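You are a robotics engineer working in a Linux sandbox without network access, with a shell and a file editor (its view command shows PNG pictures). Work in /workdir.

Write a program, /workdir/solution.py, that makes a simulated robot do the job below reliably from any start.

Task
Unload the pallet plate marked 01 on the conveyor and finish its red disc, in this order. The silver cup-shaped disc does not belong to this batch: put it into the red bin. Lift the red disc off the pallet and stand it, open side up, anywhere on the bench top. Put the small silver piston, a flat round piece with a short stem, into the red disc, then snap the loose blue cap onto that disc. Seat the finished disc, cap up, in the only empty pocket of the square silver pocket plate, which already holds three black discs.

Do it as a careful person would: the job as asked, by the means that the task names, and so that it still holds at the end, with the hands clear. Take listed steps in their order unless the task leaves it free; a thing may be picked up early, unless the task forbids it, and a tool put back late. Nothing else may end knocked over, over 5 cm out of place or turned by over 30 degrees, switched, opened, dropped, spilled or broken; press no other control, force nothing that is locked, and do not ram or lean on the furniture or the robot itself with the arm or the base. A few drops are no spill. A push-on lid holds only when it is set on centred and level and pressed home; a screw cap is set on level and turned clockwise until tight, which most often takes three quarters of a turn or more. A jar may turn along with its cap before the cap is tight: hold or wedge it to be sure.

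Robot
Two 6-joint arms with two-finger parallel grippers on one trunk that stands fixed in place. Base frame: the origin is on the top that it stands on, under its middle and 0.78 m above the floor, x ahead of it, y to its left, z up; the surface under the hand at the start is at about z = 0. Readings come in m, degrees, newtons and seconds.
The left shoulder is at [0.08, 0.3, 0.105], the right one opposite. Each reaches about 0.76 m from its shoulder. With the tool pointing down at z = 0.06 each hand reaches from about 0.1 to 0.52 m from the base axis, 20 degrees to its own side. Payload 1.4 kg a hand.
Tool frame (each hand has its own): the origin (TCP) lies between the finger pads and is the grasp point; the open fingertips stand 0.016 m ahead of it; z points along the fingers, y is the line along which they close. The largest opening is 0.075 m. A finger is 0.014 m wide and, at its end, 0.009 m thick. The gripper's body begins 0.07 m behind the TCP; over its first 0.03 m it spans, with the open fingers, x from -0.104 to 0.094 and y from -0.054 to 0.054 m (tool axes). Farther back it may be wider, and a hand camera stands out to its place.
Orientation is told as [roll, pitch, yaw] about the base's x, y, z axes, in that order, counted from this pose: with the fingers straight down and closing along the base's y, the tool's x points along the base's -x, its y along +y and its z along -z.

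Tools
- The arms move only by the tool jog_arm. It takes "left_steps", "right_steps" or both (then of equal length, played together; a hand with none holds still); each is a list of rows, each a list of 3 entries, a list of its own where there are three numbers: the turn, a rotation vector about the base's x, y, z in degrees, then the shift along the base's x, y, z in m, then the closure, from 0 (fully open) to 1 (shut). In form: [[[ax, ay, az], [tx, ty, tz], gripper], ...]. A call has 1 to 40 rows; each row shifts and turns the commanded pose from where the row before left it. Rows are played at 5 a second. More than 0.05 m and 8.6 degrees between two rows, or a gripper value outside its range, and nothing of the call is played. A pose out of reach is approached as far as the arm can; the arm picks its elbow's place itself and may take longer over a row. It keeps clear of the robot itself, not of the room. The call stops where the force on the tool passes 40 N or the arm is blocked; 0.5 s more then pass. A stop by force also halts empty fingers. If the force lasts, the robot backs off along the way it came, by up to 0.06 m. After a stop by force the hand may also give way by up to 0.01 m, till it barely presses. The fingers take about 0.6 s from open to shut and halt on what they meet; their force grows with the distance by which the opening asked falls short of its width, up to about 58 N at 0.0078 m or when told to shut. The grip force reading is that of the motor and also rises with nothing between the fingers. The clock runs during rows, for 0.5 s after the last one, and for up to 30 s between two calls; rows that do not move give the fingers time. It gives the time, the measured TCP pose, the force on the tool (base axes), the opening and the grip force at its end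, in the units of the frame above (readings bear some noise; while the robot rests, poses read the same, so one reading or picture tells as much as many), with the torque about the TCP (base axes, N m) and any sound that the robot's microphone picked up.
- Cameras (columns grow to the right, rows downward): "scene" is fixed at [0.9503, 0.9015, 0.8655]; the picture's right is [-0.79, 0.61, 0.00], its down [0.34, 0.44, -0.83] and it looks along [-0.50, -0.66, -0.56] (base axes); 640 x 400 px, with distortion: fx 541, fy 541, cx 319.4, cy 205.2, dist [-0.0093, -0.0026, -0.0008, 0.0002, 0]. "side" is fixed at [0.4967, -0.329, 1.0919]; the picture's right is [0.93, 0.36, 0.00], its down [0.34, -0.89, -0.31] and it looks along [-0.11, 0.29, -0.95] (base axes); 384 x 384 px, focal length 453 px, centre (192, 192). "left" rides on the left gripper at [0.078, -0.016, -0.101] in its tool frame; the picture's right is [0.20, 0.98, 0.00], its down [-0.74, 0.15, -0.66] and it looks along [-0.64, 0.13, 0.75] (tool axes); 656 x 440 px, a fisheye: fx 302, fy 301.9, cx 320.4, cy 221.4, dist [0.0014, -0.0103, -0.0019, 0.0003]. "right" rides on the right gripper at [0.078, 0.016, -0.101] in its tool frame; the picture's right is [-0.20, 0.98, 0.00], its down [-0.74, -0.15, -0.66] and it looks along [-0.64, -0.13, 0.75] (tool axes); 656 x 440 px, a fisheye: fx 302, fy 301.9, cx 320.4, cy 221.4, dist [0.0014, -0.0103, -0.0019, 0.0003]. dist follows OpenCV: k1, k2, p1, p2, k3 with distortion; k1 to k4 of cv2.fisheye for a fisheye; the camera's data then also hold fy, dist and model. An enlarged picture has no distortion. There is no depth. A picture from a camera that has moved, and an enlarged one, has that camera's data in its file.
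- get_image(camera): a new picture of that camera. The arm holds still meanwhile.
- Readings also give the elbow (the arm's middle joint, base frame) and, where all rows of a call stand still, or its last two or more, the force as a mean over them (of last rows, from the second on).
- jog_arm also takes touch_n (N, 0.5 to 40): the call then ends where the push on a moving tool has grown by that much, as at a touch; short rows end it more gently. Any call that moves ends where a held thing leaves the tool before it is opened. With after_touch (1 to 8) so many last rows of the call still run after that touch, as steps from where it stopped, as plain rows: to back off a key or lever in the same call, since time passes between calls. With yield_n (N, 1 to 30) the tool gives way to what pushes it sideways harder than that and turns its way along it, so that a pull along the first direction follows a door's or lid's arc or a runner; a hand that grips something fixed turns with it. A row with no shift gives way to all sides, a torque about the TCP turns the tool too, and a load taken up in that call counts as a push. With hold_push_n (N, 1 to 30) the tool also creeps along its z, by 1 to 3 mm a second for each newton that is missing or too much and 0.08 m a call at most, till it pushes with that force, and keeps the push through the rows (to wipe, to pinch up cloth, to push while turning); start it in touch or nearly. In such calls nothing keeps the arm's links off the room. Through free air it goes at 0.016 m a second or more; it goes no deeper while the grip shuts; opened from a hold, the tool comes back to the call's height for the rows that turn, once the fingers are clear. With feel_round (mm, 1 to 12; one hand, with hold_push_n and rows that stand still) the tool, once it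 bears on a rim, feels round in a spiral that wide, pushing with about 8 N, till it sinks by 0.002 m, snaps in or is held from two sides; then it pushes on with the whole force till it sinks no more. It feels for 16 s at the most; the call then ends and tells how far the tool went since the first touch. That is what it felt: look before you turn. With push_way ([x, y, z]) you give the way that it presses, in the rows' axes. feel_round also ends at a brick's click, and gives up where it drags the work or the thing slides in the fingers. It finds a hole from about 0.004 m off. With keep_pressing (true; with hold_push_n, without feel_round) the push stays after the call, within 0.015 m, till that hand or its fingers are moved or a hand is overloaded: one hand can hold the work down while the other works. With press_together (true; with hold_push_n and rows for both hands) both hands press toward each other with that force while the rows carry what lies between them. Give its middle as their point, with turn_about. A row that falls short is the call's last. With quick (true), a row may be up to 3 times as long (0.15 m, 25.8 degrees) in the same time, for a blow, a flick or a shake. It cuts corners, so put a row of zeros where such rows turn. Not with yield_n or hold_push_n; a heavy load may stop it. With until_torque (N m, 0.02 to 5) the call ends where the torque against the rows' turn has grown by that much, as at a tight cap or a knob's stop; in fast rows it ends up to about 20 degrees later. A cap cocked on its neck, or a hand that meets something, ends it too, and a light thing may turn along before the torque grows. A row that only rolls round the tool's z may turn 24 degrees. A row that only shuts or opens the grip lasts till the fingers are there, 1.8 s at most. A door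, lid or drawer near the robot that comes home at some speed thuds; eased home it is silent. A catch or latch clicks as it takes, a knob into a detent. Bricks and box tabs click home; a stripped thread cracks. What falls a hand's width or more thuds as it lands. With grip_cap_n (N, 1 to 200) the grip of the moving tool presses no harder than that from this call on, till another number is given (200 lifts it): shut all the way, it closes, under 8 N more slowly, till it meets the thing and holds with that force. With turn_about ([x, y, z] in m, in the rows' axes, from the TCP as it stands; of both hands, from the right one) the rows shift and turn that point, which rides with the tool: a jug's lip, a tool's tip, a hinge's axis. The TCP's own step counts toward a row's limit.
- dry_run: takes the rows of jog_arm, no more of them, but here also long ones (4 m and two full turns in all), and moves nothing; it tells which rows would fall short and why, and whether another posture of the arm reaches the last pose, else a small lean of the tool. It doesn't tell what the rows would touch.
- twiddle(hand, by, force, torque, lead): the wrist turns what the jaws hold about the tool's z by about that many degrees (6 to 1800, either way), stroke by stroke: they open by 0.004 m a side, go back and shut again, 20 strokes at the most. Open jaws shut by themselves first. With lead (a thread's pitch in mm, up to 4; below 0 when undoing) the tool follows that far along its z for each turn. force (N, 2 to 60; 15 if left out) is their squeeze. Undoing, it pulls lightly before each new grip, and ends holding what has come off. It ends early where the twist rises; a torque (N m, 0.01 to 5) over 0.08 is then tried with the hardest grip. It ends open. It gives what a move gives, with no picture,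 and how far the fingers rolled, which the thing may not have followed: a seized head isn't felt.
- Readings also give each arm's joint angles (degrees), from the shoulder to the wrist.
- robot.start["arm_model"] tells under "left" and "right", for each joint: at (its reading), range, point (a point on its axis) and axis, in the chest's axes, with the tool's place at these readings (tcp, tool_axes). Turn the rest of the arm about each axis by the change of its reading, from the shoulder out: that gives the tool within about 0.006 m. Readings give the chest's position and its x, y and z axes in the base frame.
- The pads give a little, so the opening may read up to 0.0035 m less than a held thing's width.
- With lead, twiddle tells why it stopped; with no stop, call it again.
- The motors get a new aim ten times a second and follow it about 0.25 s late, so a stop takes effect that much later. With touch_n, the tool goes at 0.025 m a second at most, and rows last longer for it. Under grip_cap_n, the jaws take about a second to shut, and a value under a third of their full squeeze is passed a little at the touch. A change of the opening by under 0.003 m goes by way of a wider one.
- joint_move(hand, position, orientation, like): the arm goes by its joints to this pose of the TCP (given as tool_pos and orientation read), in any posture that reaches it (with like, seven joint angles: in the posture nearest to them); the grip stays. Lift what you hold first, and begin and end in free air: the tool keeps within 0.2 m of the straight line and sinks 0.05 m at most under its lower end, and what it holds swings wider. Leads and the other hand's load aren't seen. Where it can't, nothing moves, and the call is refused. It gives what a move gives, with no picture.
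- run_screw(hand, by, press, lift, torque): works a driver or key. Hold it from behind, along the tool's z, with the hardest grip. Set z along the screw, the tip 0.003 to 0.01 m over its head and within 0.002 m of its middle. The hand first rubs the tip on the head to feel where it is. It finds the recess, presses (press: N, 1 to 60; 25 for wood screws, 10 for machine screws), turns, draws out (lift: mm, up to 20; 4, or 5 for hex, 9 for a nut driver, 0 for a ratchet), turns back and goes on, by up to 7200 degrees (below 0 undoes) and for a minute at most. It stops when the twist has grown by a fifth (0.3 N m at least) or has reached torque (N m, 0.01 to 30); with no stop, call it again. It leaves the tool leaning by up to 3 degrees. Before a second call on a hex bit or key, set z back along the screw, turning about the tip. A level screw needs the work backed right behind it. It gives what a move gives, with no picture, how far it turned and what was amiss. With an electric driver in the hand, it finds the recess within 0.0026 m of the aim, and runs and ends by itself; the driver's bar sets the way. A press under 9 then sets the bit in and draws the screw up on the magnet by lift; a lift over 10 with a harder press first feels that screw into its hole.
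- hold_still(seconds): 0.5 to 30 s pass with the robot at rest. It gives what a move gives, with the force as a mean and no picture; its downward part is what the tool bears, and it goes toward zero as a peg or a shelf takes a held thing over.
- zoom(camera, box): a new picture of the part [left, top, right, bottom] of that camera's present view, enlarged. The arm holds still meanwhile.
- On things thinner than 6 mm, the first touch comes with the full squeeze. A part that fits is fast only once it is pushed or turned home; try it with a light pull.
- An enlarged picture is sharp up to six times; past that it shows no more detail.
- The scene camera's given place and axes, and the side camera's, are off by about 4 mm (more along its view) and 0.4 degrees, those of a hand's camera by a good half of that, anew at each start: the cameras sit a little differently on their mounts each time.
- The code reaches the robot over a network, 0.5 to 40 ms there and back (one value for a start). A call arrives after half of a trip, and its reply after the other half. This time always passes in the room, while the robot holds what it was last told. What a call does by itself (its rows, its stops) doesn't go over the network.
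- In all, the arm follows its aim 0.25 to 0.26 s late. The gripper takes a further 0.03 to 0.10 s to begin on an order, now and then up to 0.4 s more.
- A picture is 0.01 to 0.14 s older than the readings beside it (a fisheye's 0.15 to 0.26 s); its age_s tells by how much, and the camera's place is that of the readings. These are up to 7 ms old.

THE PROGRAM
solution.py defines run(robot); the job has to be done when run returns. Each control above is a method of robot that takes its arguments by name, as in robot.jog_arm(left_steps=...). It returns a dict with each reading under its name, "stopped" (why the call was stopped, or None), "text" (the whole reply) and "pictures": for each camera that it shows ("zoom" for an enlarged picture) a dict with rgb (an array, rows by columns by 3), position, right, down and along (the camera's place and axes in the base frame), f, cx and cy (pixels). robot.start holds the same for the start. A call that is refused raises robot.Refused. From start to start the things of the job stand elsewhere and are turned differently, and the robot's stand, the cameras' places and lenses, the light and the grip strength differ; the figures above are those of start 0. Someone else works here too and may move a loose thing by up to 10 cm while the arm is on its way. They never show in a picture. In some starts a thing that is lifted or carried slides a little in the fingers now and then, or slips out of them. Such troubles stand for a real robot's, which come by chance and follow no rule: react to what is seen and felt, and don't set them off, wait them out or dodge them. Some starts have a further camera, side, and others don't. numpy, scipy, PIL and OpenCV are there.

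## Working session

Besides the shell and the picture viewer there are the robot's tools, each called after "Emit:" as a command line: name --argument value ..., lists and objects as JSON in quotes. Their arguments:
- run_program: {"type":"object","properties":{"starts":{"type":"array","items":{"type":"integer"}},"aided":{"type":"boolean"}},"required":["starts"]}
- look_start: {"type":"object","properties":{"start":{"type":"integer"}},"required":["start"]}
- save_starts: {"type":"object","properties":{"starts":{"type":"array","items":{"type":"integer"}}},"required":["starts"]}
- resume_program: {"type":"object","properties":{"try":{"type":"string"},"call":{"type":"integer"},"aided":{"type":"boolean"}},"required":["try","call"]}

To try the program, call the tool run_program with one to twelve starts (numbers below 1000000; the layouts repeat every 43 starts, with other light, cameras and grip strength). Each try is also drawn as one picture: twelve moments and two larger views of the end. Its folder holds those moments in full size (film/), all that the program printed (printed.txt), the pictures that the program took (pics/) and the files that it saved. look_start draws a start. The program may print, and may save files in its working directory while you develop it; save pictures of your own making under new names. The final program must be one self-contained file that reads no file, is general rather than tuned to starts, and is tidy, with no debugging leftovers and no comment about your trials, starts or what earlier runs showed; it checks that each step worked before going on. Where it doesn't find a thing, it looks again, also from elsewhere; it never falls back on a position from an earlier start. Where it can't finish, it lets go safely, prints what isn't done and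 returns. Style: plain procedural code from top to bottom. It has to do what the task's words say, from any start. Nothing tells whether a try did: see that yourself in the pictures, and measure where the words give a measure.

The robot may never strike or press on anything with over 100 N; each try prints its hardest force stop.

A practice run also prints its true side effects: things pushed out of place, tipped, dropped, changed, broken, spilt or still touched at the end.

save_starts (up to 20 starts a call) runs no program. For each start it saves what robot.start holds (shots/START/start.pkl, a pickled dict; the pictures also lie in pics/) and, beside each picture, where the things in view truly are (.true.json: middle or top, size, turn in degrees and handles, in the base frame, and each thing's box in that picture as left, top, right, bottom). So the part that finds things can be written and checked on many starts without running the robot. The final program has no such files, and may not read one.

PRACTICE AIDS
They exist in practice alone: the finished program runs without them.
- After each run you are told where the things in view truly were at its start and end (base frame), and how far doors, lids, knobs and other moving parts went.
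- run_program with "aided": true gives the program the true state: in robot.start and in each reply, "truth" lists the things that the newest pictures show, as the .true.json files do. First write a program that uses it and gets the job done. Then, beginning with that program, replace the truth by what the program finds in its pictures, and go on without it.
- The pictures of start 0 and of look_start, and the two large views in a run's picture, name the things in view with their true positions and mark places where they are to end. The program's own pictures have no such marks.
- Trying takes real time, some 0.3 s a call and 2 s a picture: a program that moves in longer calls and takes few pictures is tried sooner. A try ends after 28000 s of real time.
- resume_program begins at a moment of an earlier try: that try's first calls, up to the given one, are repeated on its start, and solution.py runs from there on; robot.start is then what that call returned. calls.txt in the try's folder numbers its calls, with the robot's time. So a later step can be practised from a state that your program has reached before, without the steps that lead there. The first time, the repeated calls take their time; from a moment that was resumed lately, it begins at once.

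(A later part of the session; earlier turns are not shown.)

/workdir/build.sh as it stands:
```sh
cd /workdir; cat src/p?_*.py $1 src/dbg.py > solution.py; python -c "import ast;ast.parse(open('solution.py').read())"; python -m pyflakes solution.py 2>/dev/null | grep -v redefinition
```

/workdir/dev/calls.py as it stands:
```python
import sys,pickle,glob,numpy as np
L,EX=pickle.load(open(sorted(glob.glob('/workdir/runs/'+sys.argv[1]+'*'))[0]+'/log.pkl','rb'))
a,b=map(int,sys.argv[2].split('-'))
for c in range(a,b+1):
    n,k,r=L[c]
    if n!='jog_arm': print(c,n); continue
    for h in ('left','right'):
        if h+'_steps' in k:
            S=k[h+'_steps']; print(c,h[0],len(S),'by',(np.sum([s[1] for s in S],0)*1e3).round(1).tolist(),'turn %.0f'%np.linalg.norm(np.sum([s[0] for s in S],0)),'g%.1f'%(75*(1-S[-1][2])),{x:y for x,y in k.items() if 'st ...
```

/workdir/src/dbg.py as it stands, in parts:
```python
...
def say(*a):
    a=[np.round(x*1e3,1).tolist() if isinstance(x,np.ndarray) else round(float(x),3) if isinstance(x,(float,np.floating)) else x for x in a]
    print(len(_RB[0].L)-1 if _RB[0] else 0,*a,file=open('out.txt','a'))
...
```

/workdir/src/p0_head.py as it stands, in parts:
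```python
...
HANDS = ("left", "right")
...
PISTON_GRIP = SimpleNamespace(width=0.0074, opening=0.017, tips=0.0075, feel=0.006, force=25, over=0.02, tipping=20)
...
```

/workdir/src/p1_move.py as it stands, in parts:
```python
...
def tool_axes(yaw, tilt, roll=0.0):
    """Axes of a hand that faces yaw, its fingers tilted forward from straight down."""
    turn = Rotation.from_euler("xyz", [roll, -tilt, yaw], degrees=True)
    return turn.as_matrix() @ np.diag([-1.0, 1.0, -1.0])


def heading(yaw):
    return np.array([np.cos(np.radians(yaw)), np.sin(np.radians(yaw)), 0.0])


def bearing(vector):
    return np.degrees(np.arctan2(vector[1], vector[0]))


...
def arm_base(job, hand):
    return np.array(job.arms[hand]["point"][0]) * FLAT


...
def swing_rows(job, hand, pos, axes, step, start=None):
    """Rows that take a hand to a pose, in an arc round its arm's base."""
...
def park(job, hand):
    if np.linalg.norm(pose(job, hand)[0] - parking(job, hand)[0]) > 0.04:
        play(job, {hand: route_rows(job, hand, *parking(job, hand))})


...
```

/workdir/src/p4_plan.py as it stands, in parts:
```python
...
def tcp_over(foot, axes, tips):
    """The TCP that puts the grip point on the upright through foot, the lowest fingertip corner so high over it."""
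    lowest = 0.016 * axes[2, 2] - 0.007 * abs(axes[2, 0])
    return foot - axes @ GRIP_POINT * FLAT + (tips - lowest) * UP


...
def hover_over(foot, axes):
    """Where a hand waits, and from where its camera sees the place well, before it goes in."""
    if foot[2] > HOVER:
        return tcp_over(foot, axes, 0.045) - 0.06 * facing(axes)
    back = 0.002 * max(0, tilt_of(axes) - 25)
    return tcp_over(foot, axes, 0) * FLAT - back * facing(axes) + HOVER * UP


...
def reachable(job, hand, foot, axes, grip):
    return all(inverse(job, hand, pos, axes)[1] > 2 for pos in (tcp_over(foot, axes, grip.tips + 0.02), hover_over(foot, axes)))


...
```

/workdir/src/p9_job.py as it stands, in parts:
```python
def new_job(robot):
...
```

```bash
cd /workdir; python dev/sum.py 026; for s in 3 31 39; do echo "== $s"; sed -n '/insert_piston/,$p' runs/026_start$s/out.txt | grep -v "offset\|changed by as much" | cut -c1-150 | head -24; done
```

```text
026_start12 10:DISCARD 31:risk1.1 41:STAND down 64:INSERT tip0 tip-0 tip-0 tip0 tip0 down 157:INSERT tip6 196:SNAP cap3.4F centre pressT 250:SEAT pk[2.2,2.9,2.5] down 302:SEAT pk[1.0,-1.0,0.9] | 338 calls 885s
026_start17 12:DISCARD 42:STAND down 63:INSERT tip7 105:SNAP cap7.1T 139:SEAT pk[0.7,0.9,2.5] | 176 calls 499s
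026_start27 13:DISCARD 43:STAND down 65:INSERT 76:INSERT tip5 119:SNAP 121:risk1.4 cap6.0F pressT 183:SEAT pk[3.4,-0.6,0.8] | 218 calls 618s
026_start28 10:DISCARD 38:risk0.9 45:STAND down 69:INSERT tip7 114:SNAP cap7.0T 158:SEAT pk[2.0,-1.6,-0.2] | 193 calls 537s
026_start3 14:DISCARD 40:risk0.8 47:STAND down 68:INSERT 70:risk0.9 76:risk2.4 99:missed 102:INSERT 119:risk2.4 131:INSERT 148:risk1.5 150:BUMP-piston 151:INSERT 153:risk1.5 167:risk3.3 175:BUMP-piston | 177 calls 535s
026_start31 11:DISCARD 42:STAND down 63:INSERT 71:risk1.1 75:INSERT 82:risk1.1 86:INSERT 93:risk1.0 97:INSERT 104:risk0.9 | 109 calls 346s
026_start32 11:DISCARD 36:risk0.8 43:STAND 57:LOST-red 57:STAND 66:INSERT tip7 104:SNAP cap6.3T 146:SEAT pk[2.5,-0.4,2.7] | 183 calls 516s
026_start39 19:DISCARD 43:risk0.9 50:STAND down 73:INSERT blk blk blk blk blk blk blk blk blk blk blk blk blk blk blk blk 102:INSERT 106:reach 107:reach blk blk blk blk blk 129:reach 130:reach blk blk blk blk blk blk blk blk blk blk blk blk blk blk blk blk blk blk blk blk blk 166:INSERT 170:reach 171:reach blk blk blk blk blk blk blk blk blk blk blk blk blk blk blk blk 197:INSERT blk blk blk blk blk blk blk blk blk blk blk blk blk blk blk blk | 222 calls 514s
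== 3
68 ===== insert_piston
70 plan left 25 [45, 0] 0.851 
73 confirm left piston [418.0, 198.7, 0.0] [(0.71, [419.0, 206.0, 0.0])]
74    fit l piston 0.886 [416.2, 204.9, 2.1] ax [1.8, -0.4] d [-2.4, -0.8, 2.1] err [2, 4, 2] 0
76 plan left 5 [-90, 0] 2.412 
77       # right hand would fall short: row 19, 20 (row 19: the arm would meet the other arm; short by 0.025 m and 3.0 degrees; no clear posture reach
77 plan right 40 [30] 0.378 
81 confirm right piston [418.9, 204.4, 0.2] [(0.6, [411.0, 220.0, 0.0])]
82    fit r piston 0.932 [408.0, 206.7, 3.8] ax [0.2, -0.1] d [-3.0, -13.4, 3.8] err [-6, 6, 4] 0
83 plan right 45 [15] 0.527 
86    fit r piston 0.864 [406.0, 202.4, -1.4] ax [0.1, -0.1] d [-3.2, -4.0, -1.7] err [-8, 1, -1] 0
95 touch at [0.2, 1.5, 23.3]
99 gripped piston 0.0 [9.9, 0.0, 22.1]
102 ===== insert_piston
103       # left hand would fall short: row 20, 21, 22, 23, 24 (row 20: the arm would meet the other arm; short by 0.007 m and 3.0 degrees; no clear p
104       # left hand would fall short: row 10, 11, 12, 13, 14, 15 (row 10: the arm would meet the other arm; short by 0.035 m and 6.0 degrees; no cle
104 plan left 5 [-105, 0] 0.531 
107 confirm left piston [406.5, 202.7, -0.1] []
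108    fit l piston 0.17 [419.8, 227.5, 42.5] ax [-8.5, -27.3] d [13.3, 24.8, 42.6] err [6, 27, 42] 0
110 confirm left piston None [(0.6, [421.0, 193.0, 0.0]), (0.52, [551.0, 83.0, 0.0])]
111    fit l piston 0.886 [421.5, 193.4, -0.7] ax [1.3, -0.9] d [0.1, 0.1, -0.7] err [7, -8, -1] 0
114 plan left 25 [45, 0] 0.542 
116 confirm left piston [422.5, 192.9, -0.2] [(0.72, [421.0, 205.0, 0.0])]
117    fit l piston 0.898 [419.9, 204.8, 0.0] ax [1.2, -0.5] d [-1.2, -0.0, 0.0] err [6, 4, 0] 0
== 31
63 ===== insert_piston
65 plan left 25 [-15, 0] 0.538 
68 confirm left piston [394.7, 310.6, 0.5] [(0.72, [398.0, 303.0, 0.0]), (0.33, [358.0, 200.0, 0.0])]
69    fit l piston 0.852 [395.8, 305.0, -0.0] ax [2.4, -1.2] d [-1.9, 2.1, -0.0] err [4, 6, 0] 0
71 plan left 5 [-105, 0] 1.144 
74    fit l piston 0.561 [392.6, 300.6, -8.8] ax [0.9, 3.2] d [-3.5, -4.3, -8.7] err [1, 2, -9] 0
75 ===== insert_piston
77 plan left 25 [0, 0] 0.383 
79 confirm left piston [396.1, 304.9, -0.0] [(0.69, [399.0, 307.0, 0.0])]
80    fit l piston 0.852 [396.8, 307.5, -0.4] ax [2.3, -1.4] d [-2.1, 0.8, -0.4] err [5, 8, 0] 0
82 plan left 5 [-105, 0] 1.07 
85    fit l piston 0.544 [393.0, 299.6, -9.0] ax [3.5, 3.4] d [-4.4, -7.8, -8.8] err [1, 1, -9] 0
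86 ===== insert_piston
88 plan left 25 [0, 0] 0.489 
90 confirm left piston [397.4, 307.4, -0.1] [(0.65, [397.0, 305.0, 0.0])]
91    fit l piston 0.852 [397.5, 307.1, -0.3] ax [2.3, -1.4] d [1.0, 2.3, -0.3] err [6, 8, 0] 0
93 plan left 5 [-105, 0] 0.997 
96    fit l piston 0.568 [394.9, 303.7, -2.5] ax [-2.2, -0.5] d [-3.2, -3.3, -2.4] err [3, 5, -2] 0
97 ===== insert_piston
99 plan left 25 [-15, 0] 0.388 
101 confirm left piston [398.1, 307.0, -0.1] [(0.76, [398.0, 305.0, 0.0]), (0.35, [360.0, 201.0, 0.0])]
102    fit l piston 0.841 [397.3, 306.2, 0.8] ax [2.4, -1.3] d [-1.2, 1.5, 0.8] err [5, 7, 1] 0
104 plan left 5 [-105, 0] 0.9 
107    fit l piston 0.568 [394.1, 300.1, -8.2] ax [3.7, 2.8] d [-3.2, -5.9, -8.5] err [2, 1, -8] 0
== 39
73 ===== insert_piston
74       # left hand would fall short: row 10, 11 (row 10: the arm would meet the robot's body; short by 0.008 m and 3.0 degrees; no clear posture rea
75 plan left 5 [60, 0] 0.776 BLOCKED
76       # left hand would fall short: row 11, 12, 13 (row 11: the arm would meet the robot's body; short by 0.004 m and 2.0 degrees; no clear posture
77 plan left 5 [75, 0] 1.002 BLOCKED
78       # left hand would fall short: row 13, 14, 15 (row 13: the arm would meet the robot's body; short by 0.012 m and 7.0 degrees; no clear posture
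79 plan left 5 [90, 0] 1.098 BLOCKED
80       # left hand would fall short: row 9, 10, 11, 12 (row 9: the arm would meet the robot's body; short by 0.004 m and 1.0 degrees; no clear postu
81 plan left 5 [-60, 0] 1.116 BLOCKED
82       # left hand would fall short: row 10, 11, 12, 13 (row 10: the arm would meet the robot's body; short by 0.01 m and 4.0 degrees; no clear post
83 plan left 15 [-75, 0] 1.132 BLOCKED
84       # left hand would fall short: row 13, 14, 15, 16 (row 13: the arm would meet the robot's body; short by 0.011 m and 6.0 degrees; no clear pos
85 plan left 5 [-90, 0] 1.181 BLOCKED
86       # left hand would fall short: row 11, 12, 13, 14 (row 11: the arm would meet the robot's body; short by 0.012 m and 5.0 degrees; no clear pos
87 plan left 10 [-75, 0] 1.213 BLOCKED
88       # left hand would fall short: row 11, 12, 13, 14 (row 11: the arm would meet the robot's body; short by 0.01 m and 5.0 degrees; no clear post
89 plan left 5 [-75, 0] 1.323 BLOCKED
90       # right hand would fall short: row 18, 19, 20, 21, 22 (row 18: the arm would meet the other arm; short by 0.01 m and 1.0 degrees; no clear po
90 plan right 40 [15] 0.302 
93 confirm right piston [127.1, 207.7, 1.5] [(0.79, [124.0, 218.0, 0.0])]
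94    fit r piston 0.909 [124.1, 205.0, 8.5] ax [0.1, -0.4] d [0.5, -12.6, 8.5] err [-7, 1, 8] 0
95       # right hand would fall short: row 2, 3 (row 2: the arm would meet the robot's body; short by 0.008 m and 1.0 degrees; no clear posture reach
95 plan right 45 [0] 0.288 BLOCKED
96       # right hand would fall short: row 1 (row 1: the arm would meet the robot's body; short by 0.035 m and 0.0 degrees; no clear posture reaches 
```

```bash
cd /workdir; python dev/calls.py 026_start3 84-96 | cut -c1-170; python dev/calls.py 026_start3 149-150 | cut -c1-170;  python dev/ov.py 026_start3 86,107 2 0.7; cp tmp/a.png tmp/b.png;  python dev/ov.py 026_start31 69,74 2 0.7; python - <<'E'
import cv2,numpy as np
a=cv2.imread('/workdir/tmp/a.png');b=cv2.imread('/workdir/tmp/b.png');print(a.shape,b.shape)
cv2.imwrite('/workdir/tmp/a.png',np.hstack([b,a]))
E
```

```text
84 r 4 by [-20.2, -2.2, 9.8] turn 15 g17.0 {} [396.7, 169.9, 121.6] [1.6, -48.1, 68.5] F [0.4, 0.9, 2.2] w17.0 0.1 
85 r 9 by [12.1, 38.6, -59.3] turn 0 g17.0 {'touch_n': 14} [406.1, 206.8, 60.7] [1.8, -47.3, 68.5] F [4.1, 2.3, 5.4] w17.0 0.0 
86 zoom
87 r 3 by [-0.2, -1.9, -10.2] turn 1 g17.0 {'touch_n': 14} [405.8, 206.3, 57.4] [2.2, -48.7, 68.5] F [1.1, -3.9, 11.9] w17.0 0.3 
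88 r 2 by [0.0, -1.1, -4.4] turn 0 g17.0 {'touch_n': 14} [405.6, 206.2, 56.2] [2.4, -48.9, 68.3] F [-5.8, -11.8, 13.5] w16.9 0.2 
89 r 2 by [0.2, -1.0, -3.6] turn 1 g17.0 {'touch_n': 14} [405.4, 206.3, 55.6] [2.4, -48.8, 68.2] F [-3.9, -11.8, 14.6] w16.9 0.3 
90 r 2 by [0.3, -1.0, -3.2] turn 0 g17.0 {'touch_n': 14} [405.6, 205.9, 55.0] [2.5, -48.7, 68.1] F [-7.0, -14.1, 16.6] w16.8 0.1 
91 r 2 by [0.2, -0.7, -2.8] turn 0 g17.0 {'touch_n': 14} [405.5, 206.0, 54.4] [2.3, -49.0, 68.3] F [-6.4, -13.7, 18.9] w17.1 0.5 
92 r 2 by [0.2, -0.8, -2.4] turn 1 g17.0 {'touch_n': 14} [405.6, 206.1, 53.9] [2.4, -48.4, 68.3] F [-7.9, -17.5, 19.6] w17.1 0.7 
93 r 23 by [0.2, 0.3, -21.1] turn 0 g17.0 {'touch_n': 6} [405.8, 206.4, 58.4] [2.9, -49.0, 68.2] F [-1.8, -5.6, 3.5] w16.8 0.0 stopped in row 4 (
94 r 27 by [0.0, 0.0, -25.6] turn 1 g17.0 {'touch_n': 8} [405.9, 206.1, 59.5] [3.0, -49.0, 68.2] F [-3.7, -6.0, 0.0] w16.8 0.0 stopped in row 6 (
95 r 28 by [-0.1, 0.3, -26.7] turn 1 g17.0 {'touch_n': 10} [406.0, 206.1, 59.9] [2.8, -48.5, 68.2] F [-0.3, -2.1, 1.3] w16.8 0.0 stopped in row 6 (
96 r 2 by [-0.2, -1.4, 1.4] turn 1 g17.0 {'touch_n': 14} [405.4, 205.4, 60.2] [1.8, -47.9, 68.4] F [-0.4, -1.1, -1.2] w16.8 0.1 
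149 l 24 by [3.1, 15.1, 1.4] turn 149 g17.0 {} [414.0, 208.7, 107.6] [-1.2, -6.0, -119.3] F [-3.5, 1.7, -1.5] w16.8 0.1 
150 l 8 by [0.1, -2.5, -60.8] turn 1 g17.0 {'touch_n': 14} [413.1, 208.5, 70.0] [-1.5, -5.4, -119.9] F [-3.1, 0.3, -1.5] w16.8 0.1 stopped in row 6 (
2
2
(459, 918, 3) (459, 918, 3)
```

View /workdir/tmp/a.png

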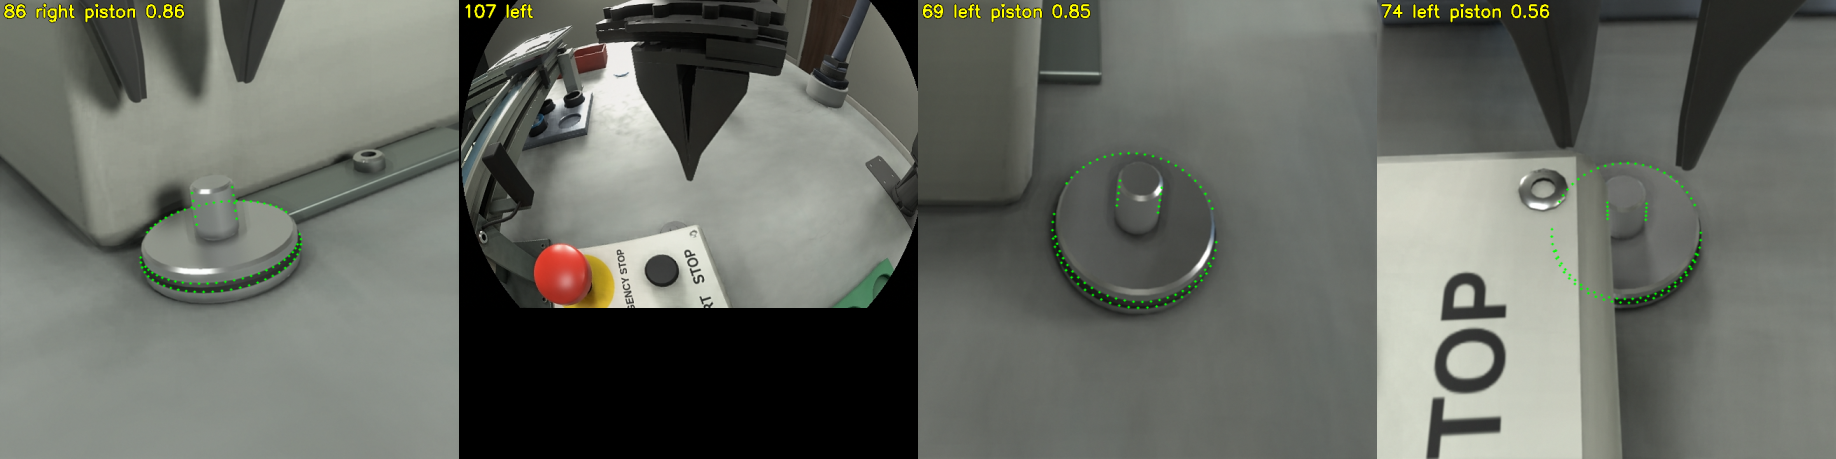

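```bash
cd /workdir; sed -n '/insert_piston/,/snap_cap/p' runs/026_start12/out.txt | grep -v "offset\|changed by as much\|confirm" | cut -c1-165 | head -24;  sed -n '/snap_cap/,$p' runs/026_start12/out.txt | grep "seated\|TRUE\|=====\|plan\|hooked\|cap sunk\|pressed\|gripped"| cut -c1-250
```

```text
64 ===== insert_piston
66 plan right 15 [0, 0] 0.147 
69    fit r piston 0.727 [175.6, 84.6, 2.0] ax [-0.8, 2.4] d [-0.8, -3.0, 2.0] err [-9, -7, 2] 0
71 plan right 15 [0, 0] 0.144 
74    fit r piston 0.83 [174.8, 85.0, 0.9] ax [0.2, -0.0] d [-1.1, -1.0, 0.5] err [-10, -7, 1] 0
77 touch at [0.5, -0.7, -1.9]
81 gripped piston 0.007 [4.1, -0.0, 23.9]
84 plan right 35 [0] 0.183 
87    fit r red disc 0.97 [163.0, 0.9, -0.0] ax [-0.3, -0.4] d [-0.1, 0.7, -1.2] err [-8, -7, 0] 0
90    fit r held piston 1.0 [160.3, 1.0, 57.8] ax [0.8, 1.3] d [-0.8, 0.4, 2.4] err [-10, -9, 0] 1
90    fit r red disc 0.966 [161.8, -0.5, -0.3] ax [-0.0, 0.1] d [-0.5, -0.3, -0.2] err [-9, -8, 0] 0
90 line up [-0.8, 0.8, 58.1] lean 1.446
97 tip_piston_in sunk 0.345
97    TRUE [('disc', [0.396, -0.174, 0.016], 0), ('disc', [0.17, 0.007, 0.013], 0), ('piston', [0.17, 0.005, 0.033], 2)]
100    fit r held piston 1.0 [161.0, 0.3, 55.6] ax [0.3, 0.6] d [-0.0, -0.2, 0.0] err [-10, -8, 1] 1
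100    fit r red disc 0.992 [160.9, -0.9, -0.1] ax [-0.0, 0.2] d [-1.0, -0.8, 0.0] err [-9, -8, 0] 0
100 line up [1.0, 0.6, 55.3] lean 0.475
109 tip_piston_in sunk -0.027
109    TRUE [('disc', [0.396, -0.174, 0.016], 0), ('disc', [0.17, 0.006, 0.013], 0), ('piston', [0.169, 0.005, 0.033], 3)]
112    fit r held piston 0.983 [159.2, -0.3, 56.1] ax [-0.1, -0.5] d [-0.1, -0.2, 0.2] err [-11, -7, 0] 2
112    fit r red disc 0.983 [159.4, -1.4, -0.3] ax [-0.1, 0.1] d [-1.5, -1.0, -0.3] err [-11, -7, 0] 0
112 line up [0.5, 0.7, 56.2] lean 0.0
120 tip_piston_in sunk -0.316
120    TRUE [('disc', [0.396, -0.174, 0.016], 0), ('disc', [0.17, 0.006, 0.013], 0), ('piston', [0.167, 0.005, 0.033], 2)]
196 ===== snap_cap
198 plan right 15 [0, 0] 0.11 
203 plan right 15 [0, 0] 0.108 
211 gripped cap 0.038 [2.3, 0.0, 19.9]
214 plan right 15 [0] 0.061 
217    TRUE [('disc', [0.396, -0.174, 0.016], 0), ('disc', [0.164, -0.002, 0.013], 0), ('piston', [0.165, -0.002, 0.013], 0)]
227 cap sunk 3.43 False
227    TRUE [('piston', [0.164, -0.001, 0.013], 1), ('cap', [0.163, 0.001, 0.028], 3), ('cap', [0.363, 0.096, 0.031], 0)]
246 pressed True
246    TRUE [('piston', [0.162, -0.002, 0.013], 0), ('cap', [0.163, -0.002, 0.025], 0), ('cap', [0.363, 0.096, 0.031], 0)]
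249    TRUE [('disc', [0.396, -0.174, 0.016], 0), ('disc', [0.163, -0.002, 0.013], 0), ('piston', [0.162, -0.002, 0.013], 0), ('cap', [0.163, -0.002, 0.025], 0), ('cap', [0.363, 0.096, 0.031], 0)]
250 ===== seat_disc
251 plan right 15 [0] 0.107 
255 plan right 10 [-15] 0.283 
257 plan right 15 [0, 0] 0.174 
262 plan right 15 [0, 0] 0.174 
268 gripped finished disc 0.039 [6.1, -0.0, 29.5]
271 plan right 27 [0] 0.184 
279 hooked [3.0, 4.9, 3.7]
284    fit r seated disc 0.667 [289.1, 94.4, 11.8] ax [-7.3, -3.0] d [0.4, 3.1, 3.7] err [-8, -3, 5] 12
286    fit r seated disc 0.989 [290.0, 95.9, 11.6] ax [-7.7, -8.0] d [1.3, 4.6, 3.5] err [-7, -1, 5] 12
286    TRUE [('disc', [0.396, -0.174, 0.016], 0), ('disc', [0.297, 0.097, 0.024], 12), ('piston', [0.297, 0.097, 0.024], 12), ('cap', [0.295, 0.095, 0.036], 12), ('cap', [0.363, 0.096, 0.031], 0)]
289 gripped finished disc 0.039 [10.6, 0.0, 27.0]
302 ===== seat_disc
303 plan right 15 [0] 0.104 
307 plan right 10 [0] 0.239 
309 plan right 15 [0, 0] 0.19 
314 plan right 15 [0, 0] 0.191 
320 gripped finished disc 0.039 [6.3, -0.0, 28.8]
323 plan right 27 [0] 0.185 
331 hooked [3.4, 4.8, 4.5]
336    fit r seated disc 0.989 [286.6, 92.8, 7.7] ax [0.1, -0.2] d [-1.2, 0.0, -0.5] err [-9, -3, 0] 0
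336    seated 0.101 0.955 -0.471 0.201
337    TRUE [('disc', [0.396, -0.174, 0.016], 0), ('disc', [0.296, 0.096, 0.021], 0), ('piston', [0.295, 0.095, 0.021], 0), ('cap', [0.296, 0.096, 0.033], 0), ('cap', [0.363, 0.096, 0.031], 0)]
```

```bash
cd /workdir; python dev/calls.py 026_start12 88-101 | cut -c1-170
```

```text
88 r 4 by [2.2, 4.6, -25.9] turn 0 g0.0 {'touch_n': 14} [156.8, 11.5, 87.6] [2.4, -17.7, 70.2] F [0.6, 2.6, 1.3] w6.6 33.1 
89 r 2 by [1.3, -0.4, -0.8] turn 0 g0.0 {'touch_n': 14} [158.3, 11.0, 86.8] [2.4, -17.7, 70.0] F [1.0, 1.8, 0.7] w6.6 32.7 
90 zoom
91 r 5 by [-0.1, -3.0, -23.0] turn 22 g0.0 {'touch_n': 14} [158.7, 7.5, 63.5] [2.8, -38.9, 69.7] F [0.4, 1.9, 0.0] w6.6 32.8 
92 r 2 by [-1.4, -2.1, -5.7] turn 0 g0.0 {'touch_n': 14} [157.6, 6.0, 58.2] [2.8, -38.9, 69.8] F [0.2, 1.4, 2.1] w6.6 32.9 
93 r 9 by [-2.6, -7.6, 0.0] turn 0 g0.0 {} [155.0, -0.2, 58.2] [2.9, -39.4, 69.7] F [0.6, 2.7, 0.3] w6.6 33.0 
94 r 10 by [-0.6, -1.9, -4.0] turn 20 g0.0 {'touch_n': 6} [157.6, 6.8, 53.5] [2.5, -19.9, 70.0] F [-0.2, -2.4, 0.6] w6.6 32.5 
95 r 8 by [0.0, 0.1, -6.7] turn 0 g0.0 {'touch_n': 6} [157.3, 6.7, 53.7] [2.5, -20.1, 70.1] F [-0.1, 2.6, 2.6] w6.6 33.0 stopped in row 4 (
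96 r 8 by [0.3, 0.2, -6.9] turn 0 g0.0 {'touch_n': 8} [156.8, 6.7, 53.6] [2.5, -20.1, 70.2] F [1.3, 2.3, 4.7] w6.6 32.4 stopped in row 6 (
97 r 8 by [0.8, 0.2, -6.8] turn 0 g0.0 {'touch_n': 10} [157.1, 6.9, 53.5] [2.4, -20.0, 70.0] F [1.4, 4.1, 2.8] w6.7 33.3 stopped in row 6 (
98 r 5 by [-0.0, -0.1, 6.0] turn 0 g0.0 {} [156.1, 5.6, 57.3] [2.4, -19.2, 70.1] F [1.2, -1.2, -1.3] w6.6 32.6 
99 r 4 by [2.8, 4.2, 26.6] turn 0 g0.0 {'touch_n': 14} [158.9, 9.9, 84.2] [2.4, -19.3, 70.0] F [-1.1, -0.7, -1.9] w6.6 33.1 
100 zoom
101 r 4 by [-1.7, -2.7, -20.5] turn 21 g0.0 {'touch_n': 14} [157.6, 5.9, 64.4] [2.6, -39.3, 69.5] F [0.9, 3.6, 0.7] w6.6 32.9 
```

```bash
cd /workdir; cat > dev/x11.py <<'E'

def run(robot):
    job = new_job(robot)
    for hand in HANDS: park(job, hand)
    def ok(hand, foot, axes):
        if not reachable(job, hand, foot, axes, PISTON_GRIP): return '-'
        r = ''
        for pos in (tcp_over(foot, axes, 0.0075),):
            rows = [[np.degrees(turn).tolist(), by.tolist(), 0.0] for turn, by in swing_rows(job, hand, hover_over(foot, axes), axes, 0.2) + swing_rows(job, hand, pos, axes, 0.1, (hover_over(foot, axes), axes))]
            t = job.robot.r.dry_run(**{hand + "_steps": rows[:40]})["text"]
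            r += 'B' if 'body' in t else 'A' if 'other arm' in t else 'x' if 'fall short' in t else 'o'
        return r
    for r in (0.10, 0.12, 0.14, 0.16, 0.19):
        foot = arm_base(job, 'left') + r * heading(-54)
        say('left r', r, ' '.join('%d:' % tilt + ''.join(ok('left', foot, tool_axes(-54 + tw, tilt)) for tw in (-90, -45, 0, 45, 90)) for tilt in (-30, -20, -10, 0, 10, 20)))
    for foot in (np.array([.131, .204, 0]), np.array([.116, .122, 0]), np.array([.162, .22, 0])):
        b = bearing(foot - arm_base(job, 'right'))
        say('right', foot, ' '.join('%d:' % tilt + ''.join(ok('right', foot, tool_axes(b + tw, tilt)) for tw in (-45, -30, -15, 0, 15, 30, 45)) for tilt in (10, 20, 30, 40, 50)))
E
sh build.sh dev/x11.py
```

```text
(no output)
```

Emit:
run_program --starts '[39]' --aided true

```text
start 39: the program ran to its end; ended at 16 s after 217 calls; force stops 0; side effects: none; picture: runs/027_start39/film.png
truly, at the start (base frame, m): disc middle [0.564, -0.015, 0.161], turned 0.0 degrees; rejects bin middle [0.39, -0.117, 0.025], turned 22.0 degrees; disc middle [0.564, 0.111, 0.161], turned 0.0 degrees; work bench top [0.225, 0.4, 0.0], turned 0.0 degrees; piston middle [0.131, 0.204, 0.008], turned -79.0 degrees; silver plate second pocket top [0.31, 0.123, 0.008], turned 0.0 degrees; conveyor stop button middle [0.432, 0.399, 0.06], slid to -0.0 (shut 0.0, open 0.004); emergency stop middle [0.49, 0.399, 0.081], slid to 0.0 (shut 0.0, open 0.008); conveyor start button middle [0.432, 0.438, 0.06], slid to -0.0 (shut 0.0, open 0.004); cap middle [0.376, 0.123, 0.031], turned 0.0 degrees; belt speed dial middle [0.441, 0.485, 0.064], turned to 0.0 degrees (shut -45.0, open 45.0); disc middle [0.376, 0.123,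 0.019], turned 0.0 degrees; parts scale middle [0.588, -0.35, 0.009], turned 0.0 degrees; pocket plate middle [0.343, 0.09, 0.008], turned 0.0 degrees; destination switch middle [0.443, 0.553, 0.064], turned to -45.0 degrees (shut -45.0, open 45.0); disc middle [0.376, 0.057, 0.019], turned 0.0 degrees
truly, at the end (base frame, m): disc middle [0.564, -0.015, 0.161], turned 0.0 degrees; rejects bin middle [0.39, -0.117, 0.025], turned 22.0 degrees; disc middle [0.564, 0.111, 0.161], turned 0.0 degrees; work bench top [0.225, 0.4, 0.0], turned 0.0 degrees; piston middle [0.131, 0.204, 0.008], turned -79.0 degrees; silver plate second pocket top [0.31, 0.123, 0.008], turned 0.0 degrees; disc tray middle [0.265, 0.55, 0.008], turned 0.0 degrees; conveyor start button middle [0.432, 0.438, 0.06], slid to -0.0 (shut 0.0, open 0.004); belt speed dial middle [0.441, 0.485, 0.064], turned to 0.0 degrees (shut -45.0, open 45.0); conveyor stop button middle [0.432, 0.399, 0.06], slid to -0.0 (shut 0.0, open 0.004); destination switch middle [0.443, 0.553, 0.064], turned to -45.0 degrees (shut -45.0, open 45.0); emergency stop middle [0.49, 0.399, 0.081], slid to 0.0 (shut 0.0, open 0.008); main switch middle [0.496, 0.553, 0.064], turned to 90.0 degrees (shut 0.0, open 90.0); pallet gate middle [0.471, 0.65, 0.135], slid to 0.0 (shut 0.0, open 0.024); measure button middle [0.336, 0.76, 0.027], slid to -0.0 (shut 0.0, open 0.004); cap middle [0.376, 0.123, 0.031], turned 0.0 degrees
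truly, parts that move: conveyor stop button slides from 0 (shut) to 4 (open) mm: -0 at the start, -0 to -0 on the way, -0 at the end; emergency stop slides from 0 (shut) to 8 (open) mm: 0 at the start, 0 to 0 on the way, 0 at the end; conveyor start button slides from 0 (shut) to 4 (open) mm: -0 at the start, -0 to -0 on the way, -0 at the end; belt speed dial turns from -45 (shut) to 45 (open) degrees: 0 at the start, 0 to 0 on the way, 0 at the end; destination switch turns from -45 (shut) to 45 (open) degrees: -45 at the start, -45 to -45 on the way, -45 at the end; parts scale tare button slides from 0 (shut) to 2 (open) mm: -0 at the start, -0 to -0 on the way, -0 at the end; main switch turns from 0 (shut) to 90 (open) degrees: 90 at the start, 90 to 90 on the way, 90 at the end; pallet gate slides from 0 (shut) to 24 (open) mm: 0 at the start, 0 to 0 on the way, 0 at the end
```

```bash
cd /workdir; cat runs/027_start39/out.txt | cut -c1-200; grep -m2 "meet the robot's body" runs/026_start39/out.txt | cut -c1-400
```

```text
2 left r 0.1 -30:B---B -20:BBBoB -10:BBBoB 0:BBBBB 10:BBBBB 20:-BBB-
2 left r 0.12 -30:B---B -20:BBooB -10:BBBoB 0:BBBoB 10:BBBoB 20:BBBBB
2 left r 0.14 -30:B---o -20:BBooo -10:BBooo 0:BBBoB 10:BBBoB 20:BBBoB
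2 left r 0.16 -30:B---o -20:Boooo -10:Boooo 0:ooBoo 10:ooBoo 20:ooBoB
2 left r 0.19 -30:o---o -20:ooooo -10:ooooo 0:ooooo 10:ooooo 20:ooBoo
2 right [131.0, 204.0, 0.0] 10:------- 20:-AAAAB- 30:ABBBBBB 40:BBBBBBB 50:BBBBBBo
2 right [116.0, 122.0, 0.0] 10:ooooooo 20:oBooooo 30:oBBoooo 40:BBBoooo 50:BBBoooo
2 right [162.0, 220.0, 0.0] 10:------- 20:------- 30:ABBAABo 40:ABBBooo 50:BBBBooo
2 real 81.244 cpu 3.111
74       # left hand would fall short: row 10, 11 (row 10: the arm would meet the robot's body; short by 0.008 m and 3.0 degrees; no clear posture reaches the last pose from here; it does with the tool turned by [-4.0, 30.0, 2.0] degrees about the base axes)
76       # left hand would fall short: row 11, 12, 13 (row 11: the arm would meet the robot's body; short by 0.004 m and 2.0 degrees; no clear posture reaches the last pose from here)
```

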